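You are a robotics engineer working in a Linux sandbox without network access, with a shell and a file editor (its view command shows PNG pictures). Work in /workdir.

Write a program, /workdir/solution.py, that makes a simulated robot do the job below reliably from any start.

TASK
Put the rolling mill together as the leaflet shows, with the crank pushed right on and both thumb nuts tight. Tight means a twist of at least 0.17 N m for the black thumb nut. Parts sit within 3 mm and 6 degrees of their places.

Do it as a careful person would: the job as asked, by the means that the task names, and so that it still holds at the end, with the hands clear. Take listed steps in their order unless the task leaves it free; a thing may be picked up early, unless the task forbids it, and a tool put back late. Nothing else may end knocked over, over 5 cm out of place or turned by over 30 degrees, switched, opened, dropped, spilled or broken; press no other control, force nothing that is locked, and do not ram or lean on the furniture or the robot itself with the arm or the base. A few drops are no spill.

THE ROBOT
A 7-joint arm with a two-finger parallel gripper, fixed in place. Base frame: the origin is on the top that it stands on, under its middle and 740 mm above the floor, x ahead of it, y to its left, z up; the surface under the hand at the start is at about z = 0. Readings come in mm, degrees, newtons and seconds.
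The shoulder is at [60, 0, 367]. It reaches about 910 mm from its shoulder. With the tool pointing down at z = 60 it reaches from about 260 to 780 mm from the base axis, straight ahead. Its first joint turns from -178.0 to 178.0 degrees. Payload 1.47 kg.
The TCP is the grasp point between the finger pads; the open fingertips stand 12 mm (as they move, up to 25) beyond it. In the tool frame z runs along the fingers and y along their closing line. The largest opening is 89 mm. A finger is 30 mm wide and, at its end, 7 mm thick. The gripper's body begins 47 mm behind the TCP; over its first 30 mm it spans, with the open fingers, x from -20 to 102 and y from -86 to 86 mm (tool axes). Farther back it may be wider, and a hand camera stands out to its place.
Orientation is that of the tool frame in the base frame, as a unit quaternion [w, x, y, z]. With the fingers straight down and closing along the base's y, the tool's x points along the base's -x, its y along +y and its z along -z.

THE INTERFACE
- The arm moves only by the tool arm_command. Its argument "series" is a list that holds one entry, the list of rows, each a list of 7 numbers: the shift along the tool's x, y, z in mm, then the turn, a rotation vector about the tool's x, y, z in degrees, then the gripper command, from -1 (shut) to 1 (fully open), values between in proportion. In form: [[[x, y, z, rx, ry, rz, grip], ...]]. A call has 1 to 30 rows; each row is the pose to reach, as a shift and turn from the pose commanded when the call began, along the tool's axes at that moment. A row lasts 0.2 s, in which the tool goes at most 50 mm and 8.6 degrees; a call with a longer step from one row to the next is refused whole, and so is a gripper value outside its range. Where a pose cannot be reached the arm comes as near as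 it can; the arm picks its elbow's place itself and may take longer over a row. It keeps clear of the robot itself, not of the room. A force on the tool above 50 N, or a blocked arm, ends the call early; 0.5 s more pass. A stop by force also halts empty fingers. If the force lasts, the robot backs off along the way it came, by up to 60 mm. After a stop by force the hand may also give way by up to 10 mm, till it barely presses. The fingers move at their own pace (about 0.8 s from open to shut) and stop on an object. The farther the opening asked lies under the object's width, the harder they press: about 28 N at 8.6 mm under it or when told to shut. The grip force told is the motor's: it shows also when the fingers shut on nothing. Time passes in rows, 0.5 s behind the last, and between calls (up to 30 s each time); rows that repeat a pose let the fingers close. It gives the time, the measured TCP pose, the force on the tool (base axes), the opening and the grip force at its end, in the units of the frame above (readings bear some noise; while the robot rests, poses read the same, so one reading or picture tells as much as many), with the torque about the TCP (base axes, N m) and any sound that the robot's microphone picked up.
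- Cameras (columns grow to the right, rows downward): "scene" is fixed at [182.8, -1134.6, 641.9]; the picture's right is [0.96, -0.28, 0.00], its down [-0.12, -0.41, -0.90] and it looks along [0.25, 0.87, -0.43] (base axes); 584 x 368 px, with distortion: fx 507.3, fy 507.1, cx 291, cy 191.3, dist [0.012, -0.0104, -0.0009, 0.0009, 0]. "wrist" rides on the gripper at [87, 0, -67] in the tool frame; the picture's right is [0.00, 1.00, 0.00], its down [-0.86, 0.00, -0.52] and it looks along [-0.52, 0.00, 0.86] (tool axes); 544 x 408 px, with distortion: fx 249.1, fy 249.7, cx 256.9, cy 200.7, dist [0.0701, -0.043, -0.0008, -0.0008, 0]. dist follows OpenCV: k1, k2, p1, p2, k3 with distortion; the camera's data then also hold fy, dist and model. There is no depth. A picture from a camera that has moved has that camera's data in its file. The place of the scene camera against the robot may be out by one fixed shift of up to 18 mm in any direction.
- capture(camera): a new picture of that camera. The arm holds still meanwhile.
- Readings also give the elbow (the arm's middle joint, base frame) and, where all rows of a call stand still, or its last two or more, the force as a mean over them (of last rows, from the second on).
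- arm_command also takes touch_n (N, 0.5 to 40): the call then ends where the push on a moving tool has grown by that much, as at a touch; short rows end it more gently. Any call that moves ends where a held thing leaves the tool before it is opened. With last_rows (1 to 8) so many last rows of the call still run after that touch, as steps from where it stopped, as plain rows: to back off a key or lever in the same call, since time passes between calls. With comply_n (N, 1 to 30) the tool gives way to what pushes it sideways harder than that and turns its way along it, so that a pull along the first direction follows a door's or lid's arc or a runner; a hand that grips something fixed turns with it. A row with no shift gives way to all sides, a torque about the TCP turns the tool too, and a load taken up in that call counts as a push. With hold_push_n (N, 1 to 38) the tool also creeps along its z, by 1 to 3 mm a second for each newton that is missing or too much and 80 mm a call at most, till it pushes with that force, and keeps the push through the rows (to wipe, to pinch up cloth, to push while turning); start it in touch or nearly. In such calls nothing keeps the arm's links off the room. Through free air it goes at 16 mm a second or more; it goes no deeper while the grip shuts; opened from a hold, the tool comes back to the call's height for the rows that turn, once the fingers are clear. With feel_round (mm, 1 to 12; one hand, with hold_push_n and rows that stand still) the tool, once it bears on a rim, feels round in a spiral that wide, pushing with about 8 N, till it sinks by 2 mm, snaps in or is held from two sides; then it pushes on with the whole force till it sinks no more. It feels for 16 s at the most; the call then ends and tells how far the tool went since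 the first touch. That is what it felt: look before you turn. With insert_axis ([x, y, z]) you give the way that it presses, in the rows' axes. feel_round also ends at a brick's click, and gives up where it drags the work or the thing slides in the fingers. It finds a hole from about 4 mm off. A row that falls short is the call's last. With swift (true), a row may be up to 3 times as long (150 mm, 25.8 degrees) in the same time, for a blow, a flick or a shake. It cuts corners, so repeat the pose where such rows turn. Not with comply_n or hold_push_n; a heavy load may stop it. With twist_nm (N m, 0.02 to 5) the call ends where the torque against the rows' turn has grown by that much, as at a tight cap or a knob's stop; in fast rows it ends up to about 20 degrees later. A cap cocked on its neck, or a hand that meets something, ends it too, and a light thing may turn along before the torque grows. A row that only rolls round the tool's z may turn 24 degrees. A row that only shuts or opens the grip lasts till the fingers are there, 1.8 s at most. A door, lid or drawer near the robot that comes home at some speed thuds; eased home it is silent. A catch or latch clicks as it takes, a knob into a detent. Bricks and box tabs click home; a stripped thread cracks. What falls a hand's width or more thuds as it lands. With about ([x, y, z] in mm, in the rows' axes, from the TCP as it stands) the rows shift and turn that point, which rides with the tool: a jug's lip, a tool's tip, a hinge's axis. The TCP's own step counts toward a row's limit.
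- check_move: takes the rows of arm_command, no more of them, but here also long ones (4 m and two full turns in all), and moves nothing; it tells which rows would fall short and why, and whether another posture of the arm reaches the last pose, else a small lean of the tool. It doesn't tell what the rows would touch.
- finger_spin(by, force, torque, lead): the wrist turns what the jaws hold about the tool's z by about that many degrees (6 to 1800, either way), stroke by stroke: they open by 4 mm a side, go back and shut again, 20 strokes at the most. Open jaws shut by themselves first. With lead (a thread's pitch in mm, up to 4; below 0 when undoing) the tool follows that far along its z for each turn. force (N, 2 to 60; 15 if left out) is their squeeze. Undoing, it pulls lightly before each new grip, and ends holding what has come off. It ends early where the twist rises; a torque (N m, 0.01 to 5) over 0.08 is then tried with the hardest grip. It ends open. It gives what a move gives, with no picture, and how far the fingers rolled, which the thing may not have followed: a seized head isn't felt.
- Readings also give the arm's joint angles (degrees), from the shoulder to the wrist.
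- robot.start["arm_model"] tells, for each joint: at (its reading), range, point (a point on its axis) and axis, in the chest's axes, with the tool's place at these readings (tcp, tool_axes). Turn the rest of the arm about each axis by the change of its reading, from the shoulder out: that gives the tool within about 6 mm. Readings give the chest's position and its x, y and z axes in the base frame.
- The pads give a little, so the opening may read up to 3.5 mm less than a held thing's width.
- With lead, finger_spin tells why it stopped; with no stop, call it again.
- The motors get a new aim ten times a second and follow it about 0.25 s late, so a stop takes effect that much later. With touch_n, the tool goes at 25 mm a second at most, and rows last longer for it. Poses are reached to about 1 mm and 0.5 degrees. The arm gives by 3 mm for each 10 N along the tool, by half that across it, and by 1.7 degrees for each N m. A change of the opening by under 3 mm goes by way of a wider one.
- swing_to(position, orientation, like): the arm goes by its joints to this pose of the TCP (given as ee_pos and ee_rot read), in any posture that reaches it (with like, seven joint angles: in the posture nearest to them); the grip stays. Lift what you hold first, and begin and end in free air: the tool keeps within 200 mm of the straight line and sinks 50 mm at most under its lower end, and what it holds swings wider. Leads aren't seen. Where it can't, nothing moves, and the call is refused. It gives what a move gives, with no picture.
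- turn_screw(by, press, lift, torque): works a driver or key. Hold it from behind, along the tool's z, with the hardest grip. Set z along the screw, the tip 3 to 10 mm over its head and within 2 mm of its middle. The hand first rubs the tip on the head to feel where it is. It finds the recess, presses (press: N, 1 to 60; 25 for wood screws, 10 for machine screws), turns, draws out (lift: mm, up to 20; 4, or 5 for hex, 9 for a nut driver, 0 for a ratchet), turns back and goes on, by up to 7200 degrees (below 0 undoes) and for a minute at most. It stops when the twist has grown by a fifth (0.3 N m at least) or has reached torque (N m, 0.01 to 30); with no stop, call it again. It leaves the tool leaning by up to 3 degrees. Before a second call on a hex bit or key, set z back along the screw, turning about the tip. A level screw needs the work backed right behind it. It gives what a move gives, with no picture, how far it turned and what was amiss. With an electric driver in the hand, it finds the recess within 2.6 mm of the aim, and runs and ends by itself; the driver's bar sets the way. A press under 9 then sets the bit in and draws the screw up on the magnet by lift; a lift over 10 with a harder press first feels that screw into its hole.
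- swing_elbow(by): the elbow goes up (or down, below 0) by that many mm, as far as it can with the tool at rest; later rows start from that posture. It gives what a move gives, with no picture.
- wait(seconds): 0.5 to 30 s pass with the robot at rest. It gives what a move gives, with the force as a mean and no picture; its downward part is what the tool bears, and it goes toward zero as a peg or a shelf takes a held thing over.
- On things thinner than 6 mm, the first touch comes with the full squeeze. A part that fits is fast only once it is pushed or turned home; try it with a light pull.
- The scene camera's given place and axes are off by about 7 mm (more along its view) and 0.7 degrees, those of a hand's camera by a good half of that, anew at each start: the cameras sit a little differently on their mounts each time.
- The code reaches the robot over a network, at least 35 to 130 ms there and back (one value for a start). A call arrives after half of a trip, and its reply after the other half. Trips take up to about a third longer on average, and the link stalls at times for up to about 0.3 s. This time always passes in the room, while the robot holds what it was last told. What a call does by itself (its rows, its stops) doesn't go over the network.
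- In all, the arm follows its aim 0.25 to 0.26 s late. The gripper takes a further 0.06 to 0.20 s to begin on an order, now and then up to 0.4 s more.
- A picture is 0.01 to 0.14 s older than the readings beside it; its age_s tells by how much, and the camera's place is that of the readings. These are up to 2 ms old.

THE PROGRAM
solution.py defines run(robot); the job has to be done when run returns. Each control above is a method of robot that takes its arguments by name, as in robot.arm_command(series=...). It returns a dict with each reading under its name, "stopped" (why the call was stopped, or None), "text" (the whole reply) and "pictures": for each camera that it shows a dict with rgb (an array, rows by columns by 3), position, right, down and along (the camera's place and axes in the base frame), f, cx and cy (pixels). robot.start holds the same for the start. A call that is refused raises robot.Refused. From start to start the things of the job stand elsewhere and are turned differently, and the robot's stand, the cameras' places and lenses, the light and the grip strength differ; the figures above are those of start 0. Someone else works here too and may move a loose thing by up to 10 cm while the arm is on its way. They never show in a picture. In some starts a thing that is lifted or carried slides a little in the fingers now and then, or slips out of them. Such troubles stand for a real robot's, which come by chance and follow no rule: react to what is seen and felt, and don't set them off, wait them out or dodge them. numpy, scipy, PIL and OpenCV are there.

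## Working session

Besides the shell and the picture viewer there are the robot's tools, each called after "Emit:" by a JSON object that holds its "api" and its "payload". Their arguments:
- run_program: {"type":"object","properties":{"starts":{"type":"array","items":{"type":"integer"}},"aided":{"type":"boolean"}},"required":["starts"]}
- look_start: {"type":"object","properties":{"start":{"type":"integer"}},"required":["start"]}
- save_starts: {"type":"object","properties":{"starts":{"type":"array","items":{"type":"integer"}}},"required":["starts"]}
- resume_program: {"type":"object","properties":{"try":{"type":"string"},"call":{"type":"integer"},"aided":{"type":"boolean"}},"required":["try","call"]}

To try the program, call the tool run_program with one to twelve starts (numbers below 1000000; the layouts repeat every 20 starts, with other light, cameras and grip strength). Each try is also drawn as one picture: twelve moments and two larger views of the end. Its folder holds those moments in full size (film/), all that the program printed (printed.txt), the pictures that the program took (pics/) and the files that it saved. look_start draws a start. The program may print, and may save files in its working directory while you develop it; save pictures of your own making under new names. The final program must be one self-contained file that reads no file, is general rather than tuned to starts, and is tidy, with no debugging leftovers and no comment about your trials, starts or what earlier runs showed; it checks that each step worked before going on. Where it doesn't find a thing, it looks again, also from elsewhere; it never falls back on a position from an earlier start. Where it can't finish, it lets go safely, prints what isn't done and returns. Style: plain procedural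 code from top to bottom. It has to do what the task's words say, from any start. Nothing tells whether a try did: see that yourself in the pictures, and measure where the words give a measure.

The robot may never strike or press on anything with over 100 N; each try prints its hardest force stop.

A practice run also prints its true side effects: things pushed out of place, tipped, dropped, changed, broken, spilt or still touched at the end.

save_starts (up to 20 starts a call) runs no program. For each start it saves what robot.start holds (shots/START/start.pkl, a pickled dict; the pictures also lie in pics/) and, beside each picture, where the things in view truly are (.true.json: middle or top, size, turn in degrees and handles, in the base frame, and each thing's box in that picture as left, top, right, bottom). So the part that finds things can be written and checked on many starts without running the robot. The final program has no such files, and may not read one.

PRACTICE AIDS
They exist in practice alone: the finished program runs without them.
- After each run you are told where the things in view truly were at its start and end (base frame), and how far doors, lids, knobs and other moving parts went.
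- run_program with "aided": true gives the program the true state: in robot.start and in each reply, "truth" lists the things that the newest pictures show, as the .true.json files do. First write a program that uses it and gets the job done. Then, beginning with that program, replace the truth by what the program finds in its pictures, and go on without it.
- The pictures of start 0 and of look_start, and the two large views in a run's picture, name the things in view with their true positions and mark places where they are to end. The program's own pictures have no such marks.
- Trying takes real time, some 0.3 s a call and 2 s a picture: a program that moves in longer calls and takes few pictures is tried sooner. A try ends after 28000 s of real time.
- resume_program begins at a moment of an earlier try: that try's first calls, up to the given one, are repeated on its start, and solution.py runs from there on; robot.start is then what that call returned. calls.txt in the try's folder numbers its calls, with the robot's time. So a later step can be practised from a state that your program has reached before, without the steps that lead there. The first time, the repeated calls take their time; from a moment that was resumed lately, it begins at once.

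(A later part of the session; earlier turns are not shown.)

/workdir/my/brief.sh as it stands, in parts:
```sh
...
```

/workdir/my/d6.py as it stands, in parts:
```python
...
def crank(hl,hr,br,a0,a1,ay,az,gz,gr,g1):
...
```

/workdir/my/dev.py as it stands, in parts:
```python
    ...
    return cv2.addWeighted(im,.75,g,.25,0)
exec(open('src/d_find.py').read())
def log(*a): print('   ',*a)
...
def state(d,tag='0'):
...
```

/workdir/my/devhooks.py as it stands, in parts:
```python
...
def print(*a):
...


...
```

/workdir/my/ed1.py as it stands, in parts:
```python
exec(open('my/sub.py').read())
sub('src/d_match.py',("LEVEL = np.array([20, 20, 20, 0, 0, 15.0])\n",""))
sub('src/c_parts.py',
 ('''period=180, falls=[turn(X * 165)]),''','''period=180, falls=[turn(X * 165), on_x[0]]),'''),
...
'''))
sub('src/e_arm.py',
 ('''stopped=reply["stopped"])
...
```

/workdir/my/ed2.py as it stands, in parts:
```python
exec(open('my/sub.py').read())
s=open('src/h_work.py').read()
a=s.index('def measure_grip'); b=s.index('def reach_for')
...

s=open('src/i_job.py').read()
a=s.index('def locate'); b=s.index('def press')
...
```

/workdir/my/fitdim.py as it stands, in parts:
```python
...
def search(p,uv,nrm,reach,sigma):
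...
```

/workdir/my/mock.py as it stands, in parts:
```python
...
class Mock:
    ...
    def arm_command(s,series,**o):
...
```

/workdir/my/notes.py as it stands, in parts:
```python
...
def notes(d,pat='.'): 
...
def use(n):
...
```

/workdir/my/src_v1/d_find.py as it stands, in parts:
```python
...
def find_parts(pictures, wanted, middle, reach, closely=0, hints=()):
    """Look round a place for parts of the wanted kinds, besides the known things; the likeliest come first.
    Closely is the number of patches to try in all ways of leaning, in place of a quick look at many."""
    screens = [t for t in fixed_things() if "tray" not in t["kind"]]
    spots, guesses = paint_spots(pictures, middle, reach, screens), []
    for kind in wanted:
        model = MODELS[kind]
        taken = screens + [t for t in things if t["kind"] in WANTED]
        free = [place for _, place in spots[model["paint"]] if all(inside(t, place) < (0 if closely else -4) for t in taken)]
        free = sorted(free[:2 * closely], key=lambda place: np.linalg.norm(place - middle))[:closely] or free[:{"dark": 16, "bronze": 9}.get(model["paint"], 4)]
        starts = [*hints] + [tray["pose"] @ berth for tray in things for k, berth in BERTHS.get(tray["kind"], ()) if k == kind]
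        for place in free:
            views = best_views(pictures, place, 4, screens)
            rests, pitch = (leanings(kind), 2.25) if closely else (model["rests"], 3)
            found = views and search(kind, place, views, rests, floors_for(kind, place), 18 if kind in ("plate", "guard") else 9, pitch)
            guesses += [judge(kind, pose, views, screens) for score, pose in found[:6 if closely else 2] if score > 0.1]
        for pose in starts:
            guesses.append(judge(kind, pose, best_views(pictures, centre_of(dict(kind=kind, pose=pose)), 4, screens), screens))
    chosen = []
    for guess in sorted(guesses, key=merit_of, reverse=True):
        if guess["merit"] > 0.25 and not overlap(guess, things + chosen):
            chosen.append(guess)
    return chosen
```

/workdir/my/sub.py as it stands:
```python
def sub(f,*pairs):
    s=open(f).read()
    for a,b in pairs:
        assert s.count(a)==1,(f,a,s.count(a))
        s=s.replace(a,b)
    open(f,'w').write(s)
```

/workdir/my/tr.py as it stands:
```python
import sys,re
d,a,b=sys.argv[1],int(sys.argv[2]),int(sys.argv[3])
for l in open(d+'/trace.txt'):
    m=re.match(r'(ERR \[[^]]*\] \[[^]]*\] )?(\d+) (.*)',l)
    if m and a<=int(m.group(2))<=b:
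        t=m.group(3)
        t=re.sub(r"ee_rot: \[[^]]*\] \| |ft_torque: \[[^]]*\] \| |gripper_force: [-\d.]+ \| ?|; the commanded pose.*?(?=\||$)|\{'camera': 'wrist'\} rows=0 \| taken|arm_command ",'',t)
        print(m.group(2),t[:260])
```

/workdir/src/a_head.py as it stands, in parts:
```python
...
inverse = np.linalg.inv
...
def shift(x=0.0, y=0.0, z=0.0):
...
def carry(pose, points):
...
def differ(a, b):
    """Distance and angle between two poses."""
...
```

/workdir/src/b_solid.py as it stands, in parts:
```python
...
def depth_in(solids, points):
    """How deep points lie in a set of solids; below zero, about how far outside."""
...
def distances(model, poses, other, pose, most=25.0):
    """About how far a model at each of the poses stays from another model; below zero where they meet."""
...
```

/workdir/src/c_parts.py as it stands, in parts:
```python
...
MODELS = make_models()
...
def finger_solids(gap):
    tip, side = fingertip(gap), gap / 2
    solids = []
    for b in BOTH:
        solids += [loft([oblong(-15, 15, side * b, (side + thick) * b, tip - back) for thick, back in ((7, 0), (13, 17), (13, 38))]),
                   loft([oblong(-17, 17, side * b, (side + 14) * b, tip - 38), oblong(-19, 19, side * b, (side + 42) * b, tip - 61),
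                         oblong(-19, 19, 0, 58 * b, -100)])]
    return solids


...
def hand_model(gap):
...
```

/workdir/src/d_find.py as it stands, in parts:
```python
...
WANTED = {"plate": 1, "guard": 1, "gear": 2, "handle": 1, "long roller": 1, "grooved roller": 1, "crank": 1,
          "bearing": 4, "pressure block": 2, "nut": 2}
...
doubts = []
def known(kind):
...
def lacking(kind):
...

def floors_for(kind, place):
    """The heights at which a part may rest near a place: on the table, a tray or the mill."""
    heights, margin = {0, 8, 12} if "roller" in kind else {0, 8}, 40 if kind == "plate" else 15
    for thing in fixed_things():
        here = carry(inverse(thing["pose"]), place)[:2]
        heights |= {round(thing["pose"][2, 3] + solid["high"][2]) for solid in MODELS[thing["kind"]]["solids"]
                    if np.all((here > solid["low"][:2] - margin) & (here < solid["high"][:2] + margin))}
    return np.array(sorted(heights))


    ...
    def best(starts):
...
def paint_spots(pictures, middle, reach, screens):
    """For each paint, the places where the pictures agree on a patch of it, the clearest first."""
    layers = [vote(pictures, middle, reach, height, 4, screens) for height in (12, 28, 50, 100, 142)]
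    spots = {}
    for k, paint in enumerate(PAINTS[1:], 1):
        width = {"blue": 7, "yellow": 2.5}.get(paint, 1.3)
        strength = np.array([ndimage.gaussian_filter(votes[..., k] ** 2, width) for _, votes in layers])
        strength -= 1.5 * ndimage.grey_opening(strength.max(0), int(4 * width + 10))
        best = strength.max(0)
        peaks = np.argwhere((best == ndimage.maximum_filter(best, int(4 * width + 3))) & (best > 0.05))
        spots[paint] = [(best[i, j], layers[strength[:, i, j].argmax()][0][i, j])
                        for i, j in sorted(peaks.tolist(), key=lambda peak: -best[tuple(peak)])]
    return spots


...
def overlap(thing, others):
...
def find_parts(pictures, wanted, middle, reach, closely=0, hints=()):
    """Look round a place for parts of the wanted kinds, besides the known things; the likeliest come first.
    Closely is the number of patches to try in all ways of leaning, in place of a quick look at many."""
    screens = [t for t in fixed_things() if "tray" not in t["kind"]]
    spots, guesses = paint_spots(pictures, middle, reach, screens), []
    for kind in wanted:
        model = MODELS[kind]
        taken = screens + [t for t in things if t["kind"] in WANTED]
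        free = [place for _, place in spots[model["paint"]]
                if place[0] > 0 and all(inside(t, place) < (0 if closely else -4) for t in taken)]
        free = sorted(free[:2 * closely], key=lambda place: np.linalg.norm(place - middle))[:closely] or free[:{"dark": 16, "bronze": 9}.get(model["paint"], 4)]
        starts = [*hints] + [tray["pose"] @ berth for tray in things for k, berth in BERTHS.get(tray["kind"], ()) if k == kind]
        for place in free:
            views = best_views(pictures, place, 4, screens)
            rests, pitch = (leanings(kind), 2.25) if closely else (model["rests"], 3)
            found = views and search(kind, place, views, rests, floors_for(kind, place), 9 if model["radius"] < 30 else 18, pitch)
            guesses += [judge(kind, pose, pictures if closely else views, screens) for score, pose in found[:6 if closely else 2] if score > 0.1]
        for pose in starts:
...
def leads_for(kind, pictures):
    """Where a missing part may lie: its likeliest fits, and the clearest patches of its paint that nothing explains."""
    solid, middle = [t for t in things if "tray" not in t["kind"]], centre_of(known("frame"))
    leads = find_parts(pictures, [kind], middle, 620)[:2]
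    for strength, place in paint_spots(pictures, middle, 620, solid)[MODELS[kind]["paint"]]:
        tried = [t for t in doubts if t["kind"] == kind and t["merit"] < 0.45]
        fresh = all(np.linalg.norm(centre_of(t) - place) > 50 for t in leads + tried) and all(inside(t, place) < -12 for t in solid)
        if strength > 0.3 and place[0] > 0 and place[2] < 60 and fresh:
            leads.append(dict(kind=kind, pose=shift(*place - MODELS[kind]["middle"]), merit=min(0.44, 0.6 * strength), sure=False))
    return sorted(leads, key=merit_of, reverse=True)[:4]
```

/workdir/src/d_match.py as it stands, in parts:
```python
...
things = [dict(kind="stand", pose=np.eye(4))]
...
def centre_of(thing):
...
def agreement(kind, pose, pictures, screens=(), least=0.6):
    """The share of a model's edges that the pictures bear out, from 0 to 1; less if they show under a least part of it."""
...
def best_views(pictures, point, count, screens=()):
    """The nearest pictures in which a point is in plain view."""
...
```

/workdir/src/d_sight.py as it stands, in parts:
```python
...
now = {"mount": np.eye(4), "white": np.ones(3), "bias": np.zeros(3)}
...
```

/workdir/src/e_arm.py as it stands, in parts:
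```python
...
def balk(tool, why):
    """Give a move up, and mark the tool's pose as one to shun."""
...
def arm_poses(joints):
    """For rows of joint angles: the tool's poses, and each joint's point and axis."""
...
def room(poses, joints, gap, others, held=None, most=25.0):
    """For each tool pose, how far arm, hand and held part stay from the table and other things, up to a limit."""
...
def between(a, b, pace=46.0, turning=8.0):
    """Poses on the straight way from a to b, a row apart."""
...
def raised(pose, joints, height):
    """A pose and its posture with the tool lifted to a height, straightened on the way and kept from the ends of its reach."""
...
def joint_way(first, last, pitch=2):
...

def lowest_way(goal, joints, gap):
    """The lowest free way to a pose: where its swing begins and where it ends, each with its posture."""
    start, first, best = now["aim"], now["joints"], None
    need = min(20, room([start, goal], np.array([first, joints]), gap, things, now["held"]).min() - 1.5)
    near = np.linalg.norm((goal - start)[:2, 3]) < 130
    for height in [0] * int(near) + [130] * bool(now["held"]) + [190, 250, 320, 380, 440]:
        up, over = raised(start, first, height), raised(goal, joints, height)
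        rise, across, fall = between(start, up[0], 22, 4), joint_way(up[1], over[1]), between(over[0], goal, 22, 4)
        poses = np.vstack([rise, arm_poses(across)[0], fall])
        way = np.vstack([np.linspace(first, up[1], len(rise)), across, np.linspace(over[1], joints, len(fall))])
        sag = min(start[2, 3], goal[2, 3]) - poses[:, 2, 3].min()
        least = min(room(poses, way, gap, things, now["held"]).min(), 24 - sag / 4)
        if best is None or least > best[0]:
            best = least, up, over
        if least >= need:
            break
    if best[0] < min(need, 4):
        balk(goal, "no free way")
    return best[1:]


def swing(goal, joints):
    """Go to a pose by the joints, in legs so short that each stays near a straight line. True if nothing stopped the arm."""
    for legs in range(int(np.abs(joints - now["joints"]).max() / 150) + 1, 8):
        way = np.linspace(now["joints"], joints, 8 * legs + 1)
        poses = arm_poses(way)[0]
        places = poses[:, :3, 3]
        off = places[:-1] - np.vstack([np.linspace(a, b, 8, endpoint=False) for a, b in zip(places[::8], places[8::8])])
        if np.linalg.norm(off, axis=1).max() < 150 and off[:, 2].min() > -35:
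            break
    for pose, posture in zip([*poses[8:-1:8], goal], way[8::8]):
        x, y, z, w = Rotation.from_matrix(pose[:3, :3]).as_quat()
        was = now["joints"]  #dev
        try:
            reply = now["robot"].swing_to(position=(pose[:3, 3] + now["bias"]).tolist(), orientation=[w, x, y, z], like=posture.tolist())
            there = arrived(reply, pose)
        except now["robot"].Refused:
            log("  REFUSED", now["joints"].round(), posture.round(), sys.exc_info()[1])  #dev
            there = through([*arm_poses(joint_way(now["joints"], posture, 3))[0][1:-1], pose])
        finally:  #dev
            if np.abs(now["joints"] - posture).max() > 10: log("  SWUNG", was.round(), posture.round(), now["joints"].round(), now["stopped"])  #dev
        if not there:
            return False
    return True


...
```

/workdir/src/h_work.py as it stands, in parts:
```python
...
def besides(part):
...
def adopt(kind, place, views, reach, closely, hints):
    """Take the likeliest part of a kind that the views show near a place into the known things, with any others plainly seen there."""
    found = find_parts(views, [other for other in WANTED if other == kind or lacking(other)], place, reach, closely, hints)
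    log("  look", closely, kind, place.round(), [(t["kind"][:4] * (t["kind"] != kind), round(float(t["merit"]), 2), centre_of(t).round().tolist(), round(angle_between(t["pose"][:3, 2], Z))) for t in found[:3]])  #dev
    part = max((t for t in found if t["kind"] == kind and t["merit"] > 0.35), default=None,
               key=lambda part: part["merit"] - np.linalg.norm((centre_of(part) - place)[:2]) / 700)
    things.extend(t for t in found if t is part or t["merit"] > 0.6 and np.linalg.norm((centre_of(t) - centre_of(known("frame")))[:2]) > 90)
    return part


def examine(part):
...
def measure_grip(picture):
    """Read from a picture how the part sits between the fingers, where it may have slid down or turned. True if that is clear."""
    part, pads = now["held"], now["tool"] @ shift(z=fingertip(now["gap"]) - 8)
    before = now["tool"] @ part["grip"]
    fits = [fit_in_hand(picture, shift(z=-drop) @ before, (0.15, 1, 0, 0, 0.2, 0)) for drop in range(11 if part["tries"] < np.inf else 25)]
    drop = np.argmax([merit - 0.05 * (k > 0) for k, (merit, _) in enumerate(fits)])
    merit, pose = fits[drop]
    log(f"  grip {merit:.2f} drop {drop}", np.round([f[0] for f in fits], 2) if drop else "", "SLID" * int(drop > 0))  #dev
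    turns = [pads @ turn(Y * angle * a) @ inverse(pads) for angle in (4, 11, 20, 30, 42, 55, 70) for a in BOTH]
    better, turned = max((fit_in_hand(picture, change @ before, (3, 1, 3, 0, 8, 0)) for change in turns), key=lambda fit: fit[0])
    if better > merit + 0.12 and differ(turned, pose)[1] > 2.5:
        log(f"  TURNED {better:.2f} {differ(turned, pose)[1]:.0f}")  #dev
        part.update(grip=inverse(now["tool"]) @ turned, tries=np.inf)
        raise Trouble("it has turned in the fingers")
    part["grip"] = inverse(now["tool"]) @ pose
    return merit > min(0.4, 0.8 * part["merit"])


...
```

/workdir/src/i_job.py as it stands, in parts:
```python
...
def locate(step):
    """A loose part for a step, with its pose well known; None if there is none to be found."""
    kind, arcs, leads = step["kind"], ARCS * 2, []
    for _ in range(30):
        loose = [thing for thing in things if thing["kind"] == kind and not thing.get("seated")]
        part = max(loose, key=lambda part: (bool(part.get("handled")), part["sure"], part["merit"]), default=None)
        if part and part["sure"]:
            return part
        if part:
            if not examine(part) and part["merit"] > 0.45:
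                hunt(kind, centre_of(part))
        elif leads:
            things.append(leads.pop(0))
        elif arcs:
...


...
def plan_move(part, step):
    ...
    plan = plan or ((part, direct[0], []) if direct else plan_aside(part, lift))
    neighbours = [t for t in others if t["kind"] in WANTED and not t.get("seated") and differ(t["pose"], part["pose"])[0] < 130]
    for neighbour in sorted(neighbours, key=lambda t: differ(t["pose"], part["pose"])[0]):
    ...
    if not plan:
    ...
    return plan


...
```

View /workdir/my/t.png

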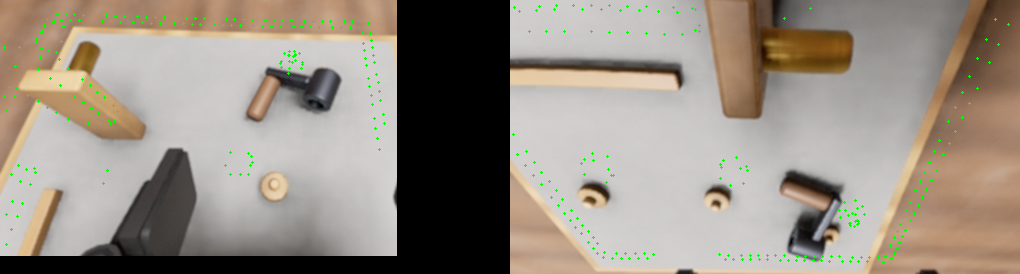

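```bash
cd /workdir && my/brief.sh runs/028_start49 | cut -c1-200 | uniq | awk '/ crank 539/{exit} {print}' | head -120
```

```text
== runs/028_start49
frame [466.1  81.6] -94.2 merit 0.70 easel 0.77 mount [-5.7  1.7 -8. ] [ 0.22  0.11 -0.03] white [1.03 1.   0.98]
 bearing 34; bearing 52;
  after merit 0.49 True
 long roller 70;
LATE [4.1 0.2] [ -53.   -1.   -5.  165.    0.   16. -150.] [ -57.   -1.    0.  165.   -0.   16. -149.]
  look 3 bearing [ 219. -251.   19.] [('', 0.64, [219, -250, 20], 19)]
 bearing 96;
  look 3 bearing [ 301. -323.   19.] [('', 0.71, [304, -323, 22], 21)]
 bearing 119; grooved roller 136; pressure block 155; pressure block 173; guard 189;
  tap 0.0 0.0 6.8
  tap -0.4 0.2 6.6
  tap 0.1 -0.4 6.6
  tap 0.5 0.4 6.7
  tap -1.0 -0.1 6.6
  tap 0.9 -0.4 6.5
  tap -0.3 0.7 6.8
  tap -0.6 -0.7 6.6
  tap 1.3 0.3 6.6
  tap -1.4 0.3 6.6
  tap 0.7 -0.9 -0.2
  look 3 guard [471. 144.  66.] [('', 0.62, [470, 144, 67], 1)]
  leads plate [(0.62, [684, 360, 20], 0)]
  look 3 plate [684. 360.  20.] [('', 0.65, [684, 360, 19], 0)]
 plate aside=True cost 10.3 lean 10 call 252 t=405
  SWUNG [ 32.  54.   2.  71.   8.  49. -51.] [  0.  33.   0. 105.  -6.  39.  27.] [ 20.  44.  -1.  88.   2.  40. -20.] the held thing left the tool
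!! plate: it slipped in the fingers or out of them
  look 6 plate [679. 216.  25.] [('', 0.72, [781, 303, 20], 155)]
  look 3 plate [781. 303.  20.] [('', 0.74, [782, 303, 20], 155)]
 plate aside=True cost 57.3 lean 5 call 279 t=445
  grip 0.48 drop 2 [0.33 0.45 0.48 0.35 0.35 0.33 0.27 0.2  0.14 0.15 0.14] SLID
  put down short 2.1 True force [ 0.8 -0.4 -4.4] tilt 155
  look 3 plate [ 390. -190.   30.] [('', 0.81, [388, -182, 20], 164)]
 plate aside=True cost 37.9 lean 43 call 301 t=484
  put down short -0.9 True force [ 0.4 -0.3 -4.7] tilt 90
  look 3 plate [ 390. -189.   58.] [('', 0.66, [389, -189, 57], 90)]
 plate 322; nut 341;
!! nut: the fingers met something
 nut 348;
  confirm flat=True merit 0.17 moved 4.7 [4.7 1.1] tilt 0
!! nut: it doesn't lie as it seemed to
  look 3 nut [836. 119.   8.] [('', 0.81, [837, 119, 8], 2), ('', 0.69, [817, 152, 18], 45)]
 nut 356;
  frame merit 0.33 moved [-1.3 -0.9] -0.4
!! nut: the mill isn't where it was
  mill again [0.44 0.44 0.23] [array([0.1, 0.1]), array([0.1, 0.1]), array([  0.2, 179.9])]
  frame merit 0.34 moved [-1.1 -0.9] -0.5
  spin 778.9 [0.9 0.4 8.5] 247.0 4 torque asked for 0
  nut rise 0.2 merit 0.73 tight True
LATE [4.5 0.2] [ -13.   81.   19.   49.   52.   56. -117.] [  -8.   81.    7.   48.   63.   60. -119.]
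  look 3 nut [811. 177.  15.] [('', 0.36, [789, 220, 23], 127), ('', 0.35, [800, 198, 16], 28)]
LATE [5.4 0.4] [ -14.   82.   18.   47.   51.   56. -116.] [ -10.   80.    7.   48.   63.   60. -119.]
  look 3 nut [817. 152.  18.] [('', 0.7, [817, 152, 18], 48), ('', 0.32, [793, 221, 16], 36)]
 nut aside=True cost 9.6 lean 23 call 408 t=803
  grip 0.81 drop 9 [0.74 0.78 0.78 0.77 0.72 0.7  0.71 0.75 0.78 0.81 0.8 ] SLID
  put down short -8.6 False force [-0.4 -0.2  0.2] tilt 0
!! nut: no way to grasp it
  look 3 nut [ 395. -217.    7.] [('', 0.74, [394, -218, 15], 1), ('', 0.55, [466, -177, 26], 109), ('', 0.38, [477, -171, 19], 69)]
 nut 431;
  spin 1036.7 [ 0.6 -0.6  5.2] 45.0 2 torque asked for 0
  nut rise -0.2 merit 0.75 tight True
 gear 460;
  confirm flat=True merit 0.11 moved 2.3 [2.3 4.9] tilt 0
!! gear: it doesn't lie as it seemed to
  look 3 gear [661. 144.  21.] [('', 0.68, [669, 118, 21], 1)]
 gear 470;
  look 3 gear [721. 204.  21.] [('', 0.68, [729, 178, 21], 1)]
 gear 492; handle 508;
LATE [4.1 0.2] [  1.  27.  -0. 118.   0.  35. -19.] [  0.  28.   0. 117.   0.  35. -19.]
  confirm flat=True merit 0.01 moved 4.0 [4.  3.5] tilt 0
!! handle: it doesn't lie as it seemed to
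  look 3 handle [584.   4.  26.] [('', 0.6, [594, 72, 27], 1)]
  look 3 handle [594.  72.  27.] [('', 0.62, [594, 72, 27], 0)]
 handle 523;
  grip 0.40 drop 0  
```

```bash
cd /workdir && export OMP_NUM_THREADS=1 OPENBLAS_NUM_THREADS=1 && grep -A6 "call 252" runs/028_start49/log.txt | cut -c1-200; python3 my/tr.py runs/028_start49 255 266 | cut -c1-200; grep -E "^(ERR.*)?26[12] " runs/028_start49/trace.txt | cut -c1-800;  python3 my/notes.py runs/028_start49 'note_02(5|6|7)' 3
```

```text
 plate aside=True cost 10.3 lean 10 call 252 t=405
  confirm flat=True merit 0.71 moved 1.0 [1.  0.4] tilt 0
  grasp off [ 0.7 -0.3  0.6] gap 22.0 of 22 force [ 0.02 -0.21  0.27]
  closed 0.48 [-0.2  0.2  0. ] 0.0
  SWUNG [ 32.  54.   2.  71.   8.  49. -51.] [  0.  33.   0. 105.  -6.  39.  27.] [ 20.  44.  -1.  88.   2.  40. -20.] the held thing left the tool; the commanded pose is now the measured one
!! plate: it slipped in the fingers or out of them
  look 6 plate [679. 216.  25.] [('', 0.72, [781.0, 303.0, 20.0], 155)]
255 capture 
256 {} rows=3 | clock: 412.6 | ee_pos: [651.1, 406.3, 61.1] | ft_force: [-0.2, 0.2, -1.0] | finger_gap: 39.6 | joint angles: [31.8, 66.6, 1.4, 59.5, 8.4, 47.3, -52.3] | elbow: [308.5, 153.7, 435.5] | 
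257 {'touch_n': 6} rows=15 | clock: 416.1 | ee_pos: [652.1, 411.8, 37.1] | ft_force: [-0.6, 0.2, 0.0] | finger_gap: 39.6 | joint angles: [32.2, 71.0, 1.6, 55.5, 8.2, 46.8, -51.9] | elbow: [306.2, 156.
258 {} rows=1 | clock: 417.4 | ee_pos: [652.0, 412.0, 37.2] | ft_force: [-0.3, 0.1, 0.8] | mean force: [0.02, -0.21, 0.27] | finger_gap: 22.0 | joint angles: [32.5, 71.1, 1.2, 55.2, 7.9, 47.1, -51.5] 
259 capture 
260 {} rows=5 | clock: 419.1 | ee_pos: [654.1, 411.2, 100.6] | ft_force: [1.4, -0.5, -2.6] | finger_gap: 22.0 | joint angles: [32.0, 63.7, 1.5, 58.1, 7.4, 51.7, -51.0] | elbow: [303.0, 154.0, 451.9] |
261 {} rows=1 | clock: 420.1 | ee_pos: [631.3, 398.7, 131.4] | ft_force: [-0.3, -0.2, -2.1] | finger_gap: 22.0 | joint angles: [31.9, 53.8, 1.8, 70.8, 7.6, 49.2, -51.2] | elbow: [287.1, 144.9, 500.5] 
262 swing_to {'position': [638.4531528020425, -7.58927668497718, 136.80075163373263], 'orientation': [np.float64(0.02825387721273192), np.float64(0.9813260638646436), np.float64(-0.18783210655266266),
263 {} rows=1 | clock: 422.4 | ee_pos: [675.0, 228.7, 137.3] | ft_force: [-0.4, -0.1, 0.9] | mean force: [-0.05, 0.3, -0.21] | finger_gap: 0.0 | joint angles: [20.0, 43.8, 0.0, 88.1, 2.6, 40.3, -20.5]
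264 {} rows=1 | clock: 424.3 | ee_pos: [674.9, 229.0, 137.1] | ft_force: [-0.5, 0.1, 0.8] | mean force: [-0.1, 0.04, 0.08] | finger_gap: 88.9 | joint angles: [20.1, 43.8, 0.0, 88.1, 2.6, 40.3, -20.5] 
265 swing_to {'position': [690.536667551464, 278.8780344313349, 205.18453293234595], 'orientation': [np.float64(4.156511090620479e-17), np.float64(0.7703924092660758), np.float64(0.6375700241896659), 
266 capture 
ERR [0.5, 0.92, 1.9] [-0.1, 0.35, -0.01] 261 arm_command {} rows=1 | clock: 420.1 | ee_pos: [631.3, 398.7, 131.4] | ee_rot: [-0.056, 0.767, 0.636, 0.064] | ft_force: [-0.3, -0.2, -2.1] | ft_torque: [0.11, 0.08, 0.0] | finger_gap: 22.0 | gripper_force: 27.1 | joint angles: [31.9, 53.8, 1.8, 70.8, 7.6, 49.2, -51.2] | elbow: [287.1, 144.9, 500.5] | joints allow a turn about the tool's z of: [250.0, -140.0] | chest position: [0.1, 0.1, 366.9] | chest axes: [[1.0, 0.0, -0.0001], [0.0, 1.0, 0.0], [0.0001, 0.0, 1.0]]
262 swing_to {'position': [638.4531528020425, -7.58927668497718, 136.80075163373263], 'orientation': [np.float64(0.02825387721273192), np.float64(0.9813260638646436), np.float64(-0.18783210655266266), np.float64(0.030331082248455373)], 'like': [0.03273664145103794, 33.31798313150871, 0.1633828535651265, 104.80991481540406, -6.227558964970283, 39.23664283274303, 26.57171572839208]} rows=0 | clock: 421.6 | ee_pos: [678.7, 216.7, 137.8] | ee_rot: [-0.008, 0.945, 0.321, 0.068] | ft_force: [1.8, -6.0, -0.5] | ft_torque: [0.54, 0.17, 0.07] | finger_gap: 0.0 | gripper_force: 21.8 | joint angles: [19.8, 43.6, -0.8, 88.3, 2.2, 40.3, -19.9] | elbow: [284.4, 79.0, 543.3] | chest position: [0.1, -0.1, 366.9] | chest axes: [[1.0, -0.0004, -0.0001], [0.0004, 1.0, 0.0002], [0.0001, -0.0002, 1.0]] | stopp
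```

View /workdir/my/t.png

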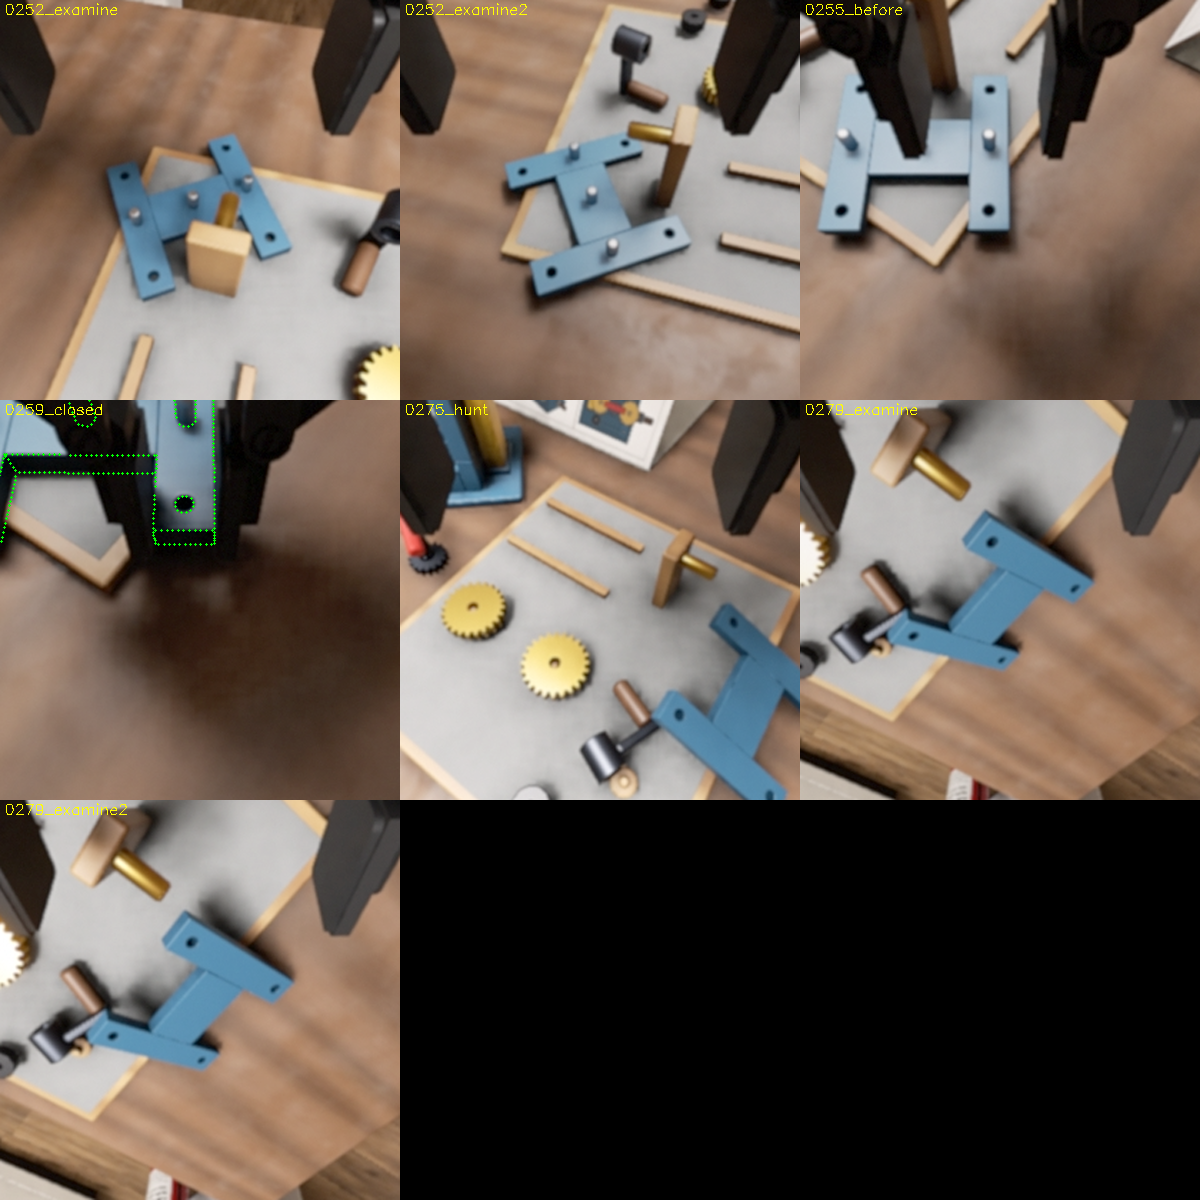

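```bash
cd /workdir && export OMP_NUM_THREADS=1 OPENBLAS_NUM_THREADS=1 && grep -nE "stopped" runs/028_start54/trace.txt | grep -v "touch\b" | sed -E 's/\{[^}]*\}//; s/ee_rot[^|]*\|//; s/joint angles.*chest axes[^|]*\|//' | cut -c1-330 | grep -vE "grown|grew" | head -20; python3 my/tr.py runs/028_start54 319 328 | cut -c1-150;  python3 my/notes.py runs/028_start54 'note_0(319|32|33[0-5]|36[0-9])' 4
```

```text
48:48 arm_command  rows=15 | clock: 97.8 | ee_pos: [276.3, 407.6, 85.3] |  ft_force: [0.6, -0.8, 0.0] | ft_torque: [-0.07, -0.01, -0.02] | finger_gap: 24.1 | gripper_force: 28.1 |  stopped in row 10: the force on the tool changed by as much as was asked; the commanded pose now lies on the row's line, as far along as the tool got
66:66 arm_command  rows=14 | clock: 124.5 | ee_pos: [205.2, 371.2, 85.6] |  ft_force: [0.4, 0.5, -0.1] | ft_torque: [-0.01, -0.03, -0.02] | finger_gap: 24.1 | gripper_force: 27.7 |  stopped in row 11: the force on the tool changed by as much as was asked; the commanded pose now lies on the row's line, as far along as the tool go
85:85 arm_command  rows=14 | clock: 154.7 | ee_pos: [243.1, 389.6, 83.0] |  ft_force: [-1.0, 0.0, -1.8] | ft_torque: [-0.05, 0.06, -0.03] | finger_gap: 29.8 | gripper_force: 28.0 |  stopped in row 13: the force on the tool changed by as much as was asked; the commanded pose now lies on the row's line, as far along as the tool go
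107:107 arm_command  rows=14 | clock: 190.1 | ee_pos: [420.9, -21.5, 40.6] |  ft_force: [-0.1, 0.6, 0.2] | ft_torque: [0.04, 0.06, 0.03] | finger_gap: 34.0 | gripper_force: 28.3 |  stopped in row 11: the force on the tool changed by as much as was asked; the commanded pose now lies on the row's line, as far along as the tool got
123:123 arm_command  rows=14 | clock: 216.8 | ee_pos: [275.6, 406.1, 120.8] |  ft_force: [0.0, -0.3, 1.5] | ft_torque: [-0.04, -0.03, -0.05] | finger_gap: 23.7 | gripper_force: 27.5 |  stopped in row 11: the force on the tool changed by as much as was asked; the commanded pose now lies on the row's line, as far along as the tool
141:141 arm_command  rows=1 | clock: 244.3 | ee_pos: [322.1, 252.3, 99.2] |  ft_force: [-0.4, 0.2, -0.6] | mean force: [-0.02, 0.54, -0.29] | ft_torque: [-0.02, 0.0, 0.0] | finger_gap: 0.0 | gripper_force: 22.8 |  stopped in row 1: the held thing left the tool; the commanded pose is now the measured one
171:171 arm_command  rows=14 | clock: 295.1 | ee_pos: [206.5, 366.5, 116.9] |  ft_force: [0.4, -0.8, 1.5] | ft_torque: [0.07, -0.01, -0.01] | finger_gap: 23.8 | gripper_force: 28.2 |  stopped in row 10: the force on the tool changed by as much as was asked; the commanded pose now lies on the row's line, as far along as the tool 
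196:196 arm_command  rows=14 | clock: 334.0 | ee_pos: [243.8, 391.3, 114.5] |  ft_force: [0.0, -0.8, -3.1] | ft_torque: [-0.01, -0.03, 0.01] | finger_gap: 29.9 | gripper_force: 27.8 |  stopped in row 11: the force on the tool changed by as much as was asked; the commanded pose now lies on the row's line, as far along as the tool
213:213 arm_command  rows=14 | clock: 356.6 | ee_pos: [279.5, 400.5, 141.0] |  ft_force: [-0.4, 0.4, 1.7] | ft_torque: [-0.01, 0.01, 0.01] | finger_gap: 23.9 | gripper_force: 28.0 |  stopped in row 11: the force on the tool changed by as much as was asked; the commanded pose now lies on the row's line, as far along as the tool g
224:224 arm_command  rows=5 | clock: 371.9 | ee_pos: [454.8, 461.6, 87.9] |  ft_force: [0.1, 0.3, 0.2] | ft_torque: [-0.02, 0.0, -0.04] | finger_gap: 0.0 | gripper_force: 16.9 |  stopped in row 5: the held thing left the tool; the commanded pose is now the measured one
253:253 arm_command  rows=14 | clock: 427.0 | ee_pos: [207.9, 365.0, 142.1] |  ft_force: [-0.5, -0.6, 0.7] | ft_torque: [-0.03, 0.02, -0.01] | finger_gap: 24.1 | gripper_force: 28.1 |  stopped in row 11: the force on the tool changed by as much as was asked; the commanded pose now lies on the row's line, as far along as the tool
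287:287 arm_command  rows=14 | clock: 479.1 | ee_pos: [402.3, 258.0, 98.4] |  ft_force: [0.5, -0.6, 0.7] | ft_torque: [0.0, -0.01, 0.0] | finger_gap: 43.9 | gripper_force: 27.4 |  stopped in row 11: the force on the tool changed by as much as was asked; the commanded pose now lies on the row's line, as far along as the tool got
303:303 arm_command  rows=3 | clock: 502.3 | ee_pos: [400.3, 283.4, 165.2] |  ft_force: [0.1, -0.3, -0.3] | ft_torque: [-0.01, -0.01, 0.02] | finger_gap: 0.2 | gripper_force: 22.9 |  stopped in row 3: the held thing left the tool; the commanded pose is now the measured one
324:324 arm_command  rows=3 | clock: 537.7 | ee_pos: [241.0, 263.9, 89.6] |  ft_force: [1.3, 0.4, 0.5] | ft_torque: [0.01, 0.02, 0.04] | finger_gap: 25.0 | gripper_force: 0.0 |  stops so far: 1, the hardest at 50 N | stopped in row 3: the force on the tool passed its limit at 50 N (the readings are from after the stop); the comm
325:325 arm_command  rows=30 | clock: 539.4 | ee_pos: [243.4, 261.8, 85.4] |  ft_force: [-0.4, -3.0, 0.0] | ft_torque: [0.13, 0.0, 0.13] | finger_gap: 25.0 | gripper_force: 0.0 |  stops so far: 1, the hardest at 50 N | stopped in row 6: the force on the tool changed by as much as was asked; the commanded pose now lies on the row
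337:337 arm_command  rows=3 | clock: 555.3 | ee_pos: [243.1, 262.1, 86.3] |  ft_force: [-0.3, -1.6, 0.6] | ft_torque: [0.08, -0.01, 0.02] | finger_gap: 24.7 | gripper_force: 0.0 |  stops so far: 2, the hardest at 50 N | stopped in row 3: the force on the tool passed its limit at 50 N (the readings are from after the stop); the c
338:338 arm_command  rows=30 | clock: 556.3 | ee_pos: [241.3, 262.3, 88.1] |  ft_force: [-0.9, 0.4, 0.2] | ft_torque: [0.03, -0.01, 0.0] | finger_gap: 25.0 | gripper_force: 0.0 |  stops so far: 2, the hardest at 50 N | stopped in row 2: the force on the tool changed by as much as was asked; the commanded pose now lies on the row
350:350 arm_command  rows=3 | clock: 571.1 | ee_pos: [242.3, 263.3, 89.5] |  ft_force: [0.9, 0.7, -0.9] | ft_torque: [0.0, -0.01, -0.05] | finger_gap: 24.2 | gripper_force: 0.0 |  stops so far: 3, the hardest at 50 N | stopped in row 3: the force on the tool passed its limit at 50 N (the readings are from after the stop); the co
351:351 arm_command  rows=30 | clock: 572.3 | ee_pos: [242.7, 263.0, 88.9] |  ft_force: [0.1, 0.3, -0.1] | ft_torque: [0.01, 0.02, -0.01] | finger_gap: 24.2 | gripper_force: 0.0 |  stops so far: 3, the hardest at 50 N | stopped in row 3: the force on the tool changed by as much as was asked; the commanded pose now lies on the ro
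375:375 arm_command  rows=14 | clock: 605.0 | ee_pos: [427.9, 188.5, 111.9] |  ft_force: [-0.2, -0.2, 0.3] | ft_torque: [-0.05, 0.0, -0.02] | finger_gap: 18.6 | gripper_force: 27.8 |  stops so far: 3, the hardest at 50 N | stopped in row 10: the force on the tool changed by as much as was asked; the commanded pose now lies on th
319 capture 
320 {} rows=2 | clock: 532.1 | ee_pos: [307.5, 293.9, 190.3] | ft_force: [0.1, 0.0, 0.6] | finger_gap: 25.0 | joint angles: [45.8, -2.8, 4.2, 145.4, 0
321 swing_to {'position': [240.01429518720286, 274.4083387225557, 189.9143042222044], 'orientation': [np.float64(-0.003412617824907772), np.float64(0.
322 {} rows=2 | clock: 536.6 | ee_pos: [233.6, 263.6, 101.9] | ft_force: [0.4, -0.8, 0.4] | finger_gap: 25.0 | joint angles: [53.8, 4.4, 9.8, 159.7, -
323 capture 
324 {} rows=3 | clock: 537.7 | ee_pos: [241.0, 263.9, 89.6] | ft_force: [1.3, 0.4, 0.5] | finger_gap: 25.0 | joint angles: [53.0, 8.2, 8.8, 157.7, -94
325 {'touch_n': 6} rows=30 | clock: 539.4 | ee_pos: [243.4, 261.8, 85.4] | ft_force: [-0.4, -3.0, 0.0] | finger_gap: 25.0 | joint angles: [52.6, 9.1, 
326 {} rows=1 | clock: 540.3 | ee_pos: [235.4, 263.5, 101.1] | ft_force: [0.0, 0.8, 0.4] | finger_gap: 25.0 | joint angles: [53.4, 4.7, 9.8, 159.4, -8
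327 {} rows=2 | clock: 541.9 | ee_pos: [240.1, 273.6, 189.5] | ft_force: [0.6, 0.6, 0.2] | finger_gap: 88.9 | joint angles: [63.5, -17.3, -2.0, 162.9,
328 swing_to {'position': [342.3470446731094, 260.343919165577, 189.83590075226863], 'orientation': [np.float64(-7.287716041802506e-06), np.float64(0.
```

View /workdir/my/t.png

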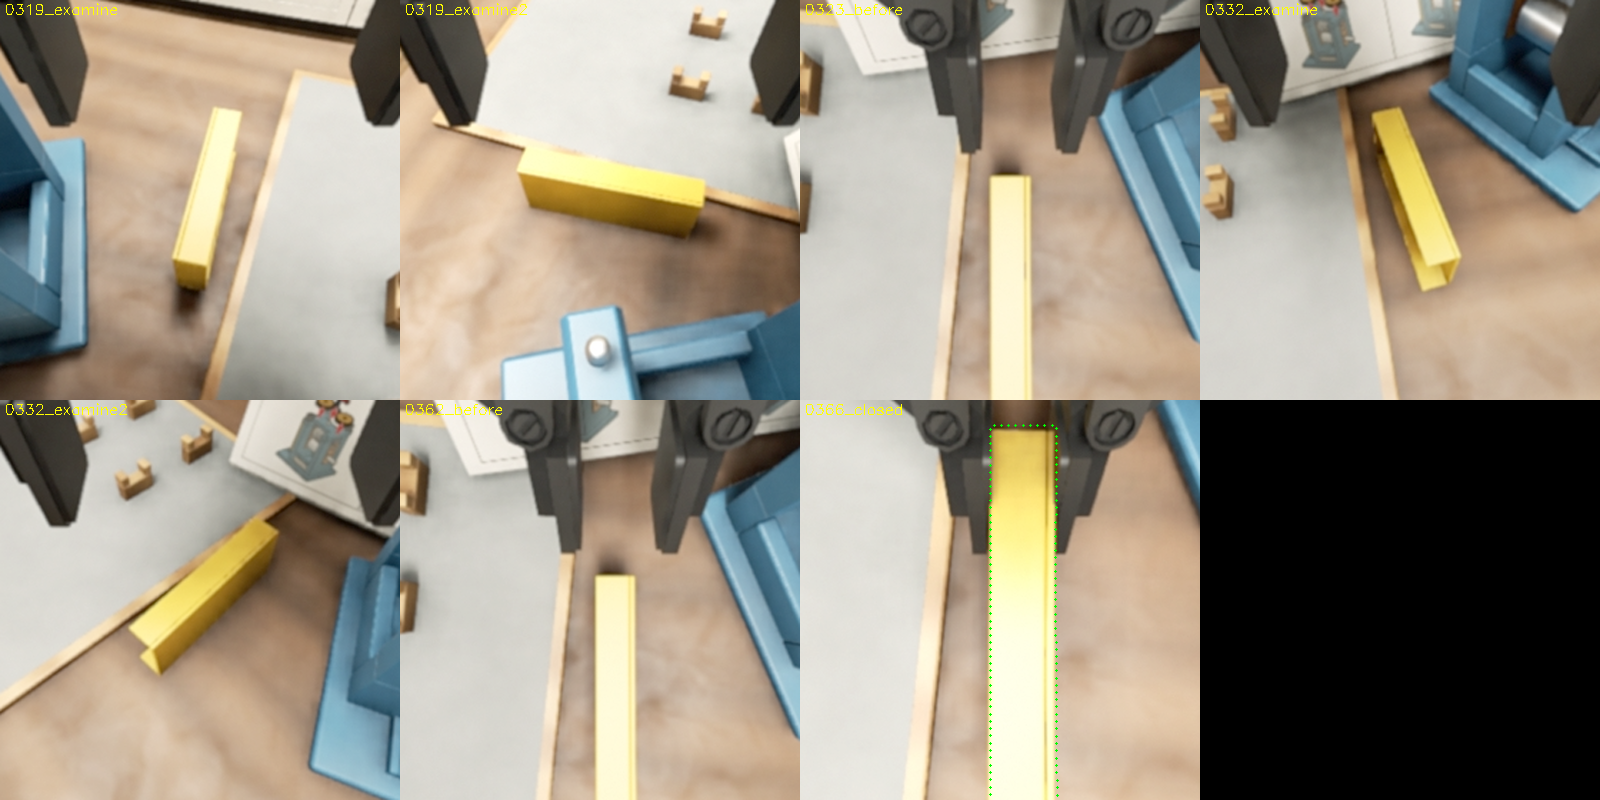

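```bash
cd /workdir && export OMP_NUM_THREADS=1 OPENBLAS_NUM_THREADS=1 && cat > my/w9.py <<'EOF'
exec(open('my/notes.py').read().split("if __name__")[0])
import re
d='runs/028_start54'; state(d,'8'); use(notes(d,'0323')[0][1])
L={}
for l in open(d+'/trace.txt'):
    m=re.search(r'(\d+) arm_command.*ee_pos: (\[.*?\]) \| ee_rot: (\[.*?\]) \| ft_force: (\[.*?\]).*ft_torque: (\[.*?\]) \| finger_gap: ([\d.]+)',l)
    if m: L[int(m[1])]=[eval(x) for x in m.groups()[1:]]
F=known('frame')
for c in (322,324,325,337,338,350,351):
    p,q,f,t,g=L[c]; T=shift(*(p-now['bias'])); T[:3,:3]=Rotation.from_quat([*q[1:],q[0]]).as_matrix()
    H=hand_model(round(g)); S=carry(inverse(T)@F['pose'],MODELS['frame']['skin']); dd=depth_in(H['solids'],S); k=dd.argmax()
    print(c,g,[(t['kind'],round(float(distances(H,T[None],MODELS[t['kind']],t['pose'],25.)[0]),1)) for t in things if distances(H,T[None],MODELS[t['kind']],t['pose'],25.)[0]<24],S[k].round(),dd[k].round(1), (np.array(f)@T[:3,:3]).round(1),(np.array(t)@T[:3,:3]).round(2))
EOF
python3 my/w9.py
```

```text
322 25.0 [('frame', 10.0), ('easel', 22.4)] [  4. -61. -26.] -12.3 [ 0.5  0.8 -0.2] [0.   0.01 0.01]
324 25.0 [('stand', 21.3), ('frame', 4.9), ('easel', 22.8), ('guard', 18.7)] [ -0. -60. -37.] -5.7 [ 1.4 -0.3  0.2] [ 0.03 -0.02 -0.03]
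325 25.0 [('stand', 21.5), ('frame', 6.7), ('easel', 21.9), ('guard', 15.2)] [  0. -63. -42.] -8.1 [-0.5  3.  -0.3] [ 0.18  0.01 -0.05]
337 24.7 [('stand', 21.4), ('frame', 7.0), ('easel', 22.2), ('guard', 15.5)] [  0. -63. -41.] -7.9 [-0.   1.6 -0.7] [0.08 0.01 0.02]
338 25.0 [('stand', 19.6), ('frame', 6.2), ('easel', 21.6), ('guard', 17.3)] [  1. -62. -39.] -7.2 [-0.7 -0.4 -0.6] [0.03 0.01 0.01]
350 24.2 [('stand', 20.5), ('frame', 6.3), ('easel', 22.9), ('guard', 17.8)] [ -1. -61. -38.] -6.9 [ 0.4 -0.7  1.2] [-0.03  0.01  0.04]
351 24.2 [('stand', 21.0), ('frame', 6.9), ('easel', 22.7), ('guard', 17.1)] [ -1. -62. -38.] -7.6 [ 0.1 -0.3  0.1] [ 0.   -0.02  0.01]
```

```bash
cd /workdir && export OMP_NUM_THREADS=1 OPENBLAS_NUM_THREADS=1
cat > my/ed8.py <<'EOF'
exec(open('my/sub.py').read())
sub('src/c_parts.py',('(side + 42) * b, tip - 61)','(0.75 * side + 54) * b, tip - 61)'),('0, 58 * b, -100','0, 60 * b, -100'))
s=open('src/e_arm.py').read()
a=s.index('def lowest_way'); b=s.index('def swing')
s=s[:a]+'''def lowest_way(goal, joints, gap):
    """The lowest free way to a pose: where its swing begins and where it ends, each with its posture.
    It may be as tight as its two ends are only near them."""
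    start, first, held, ways = now["aim"], now["joints"], now["held"], []
    ends, wide = np.array([start, goal]), 20 + (MODELS[held["kind"]]["radius"] / 3 if held else 0)
    tight = room(ends, np.array([first, joints]), gap, things, held, 20) - 1.5
    near = np.linalg.norm((goal - start)[:2, 3]) < 130
    for height in [0] * int(near) + [130] * bool(held) + [190, 250, 320, 380, 440]:
        up, over = raised(start, first, height), raised(goal, joints, height)
        rise, across, fall = between(start, up[0], 22, 4), joint_way(up[1], over[1]), between(over[0], goal, 22, 4)
        poses = np.vstack([rise, arm_poses(across)[0], fall])
        way = np.vstack([np.linspace(first, up[1], len(rise)), across, np.linspace(over[1], joints, len(fall))])
        rooms = room(poses, way, gap, things, held, wide + 1)
        needs = np.minimum(wide, (tight + 0.2 * np.linalg.norm(poses[:, None, :2, 3] - ends[:, :2, 3], axis=2)).min(1))
        sag = ends[:, 2, 3].min() - poses[:, 2, 3].min()
        if rooms.min() >= min(*tight, 4):
            ways.append((min((rooms - needs).min(), 4 - sag / 4), up, over))
        if ways and ways[-1][0] >= 0:
            break
    if not ways:
        balk(goal, "no free way")
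    return max(ways, key=lambda way: way[0])[1:]


'''+s[b:]
open('src/e_arm.py','w').write(s)
sub('src/h_work.py',('''    found = find_parts(views, [other for other in WANTED if other == kind or lacking(other)], place, reach, closely, hints)
''','''    near = [t for t in loose_things() if np.abs(centre_of(t) - place).max() < reach and best_views(views, centre_of(t), 1, besides(t))]
    stale = [t for t in near if not t["sure"] or agreement(t["kind"], t["pose"], views, besides(t)) < 0.25]
    for thing in stale:
        things[:] = besides(thing)
    found = find_parts(views, [other for other in WANTED if other == kind or lacking(other)], place, reach, closely, hints)
'''),('''> 90)
    return part
''','''> 90)
    things.extend(dict(t, sure=False) for t in stale if lacking(t["kind"]) and not overlap(t, loose_things()))
    log("   stale", [(t["kind"], centre_of(t).round().tolist()) for t in stale]) if stale else 0  #dev
    return part
'''),('merit - 0.05 * (k > 0) for k','merit - (0.04 + 0.006 * k) * (k > 0) for k'))
sub('src/d_find.py',('''def floors_for(''','''def loose_things():
    return [thing for thing in things if thing["kind"] in WANTED and not thing.get("seated")]


def floors_for('''),
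('''if best[0] > ''','''if best[0] > ''') if 0 else ('''                        for i, j in sorted(peaks.tolist(), key=lambda peak: -best[tuple(peak)])]
''','''                        for i, j in sorted(peaks.tolist(), key=lambda peak: -best[tuple(peak)]) if in_reach[i, j]]
'''),('''    spots = {}
    for k, paint''','''    spots, grid = {}, layers[0][0]
    in_reach = (grid[..., 0] > 0) & (np.linalg.norm((grid - now["shoulder"])[..., :2], axis=2) < 910)
    for k, paint'''),
('''        free = [place for _, place in spots[model["paint"]]
                if place[0] > 0 and all(''','''        free = [place for _, place in spots[model["paint"]] if all('''),
('strength > 0.3 and place[0] > 0 and','strength > 0.3 and'))
sub('src/i_job.py',('''        loose = [thing for thing in things if thing["kind"] == kind and not thing.get("seated")]
''','''        loose = [thing for thing in loose_things() if thing["kind"] == kind]
'''),('''[t for t in others if t["kind"] in WANTED and not t.get("seated") and differ(t["pose"], part["pose"])[0] < 130]''','''[t for t in loose_things() if t is not part and differ(t["pose"], part["pose"])[0] < 130]'''))
EOF
python3 my/ed8.py; cat > my/w9.py <<'EOF'
exec(open('my/notes.py').read().split("if __name__")[0])
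d='runs/028_start49'; state(d,'15'); ims=[]
for tag in ('0552','0572'):
    N=notes(d,tag); V=[use(n) for f,n in N]
    doubts[:]=[]; t0=time.time()
    place=np.array([780,212,21.]) if tag=='0572' else np.array([759,272,37.])
    g=adopt('crank',place,V,120,3,[]); print(time.time()-t0,g and g['pose'][2,:3].round(2),[(t['kind'],centre_of(t).round()) for t in loose_things()])
EOF
python3 my/w9.py
```

```text
      look 3 crank [759. 272.  37.] [('', 0.58, [781.0, 212.0, 22.0], 77)]
       stale [('nut', [800.0, 198.0, 16.0])]
4.620355844497681 [-0.03 -0.97  0.22] [('crank', array([781., 212.,  22.]))]
      look 3 crank [780. 212.  21.] [('', 0.53, [781.0, 213.0, 20.0], 80), ('', 0.33, [804.0, 223.0, 29.0], 99), ('', 0.31, [760.0, 228.0, 42.0], 19)]
       stale [('nut', [800.0, 198.0, 16.0])]
5.746679306030273 [-0.04 -0.98  0.17] [('crank', array([781., 213.,  20.]))]
```

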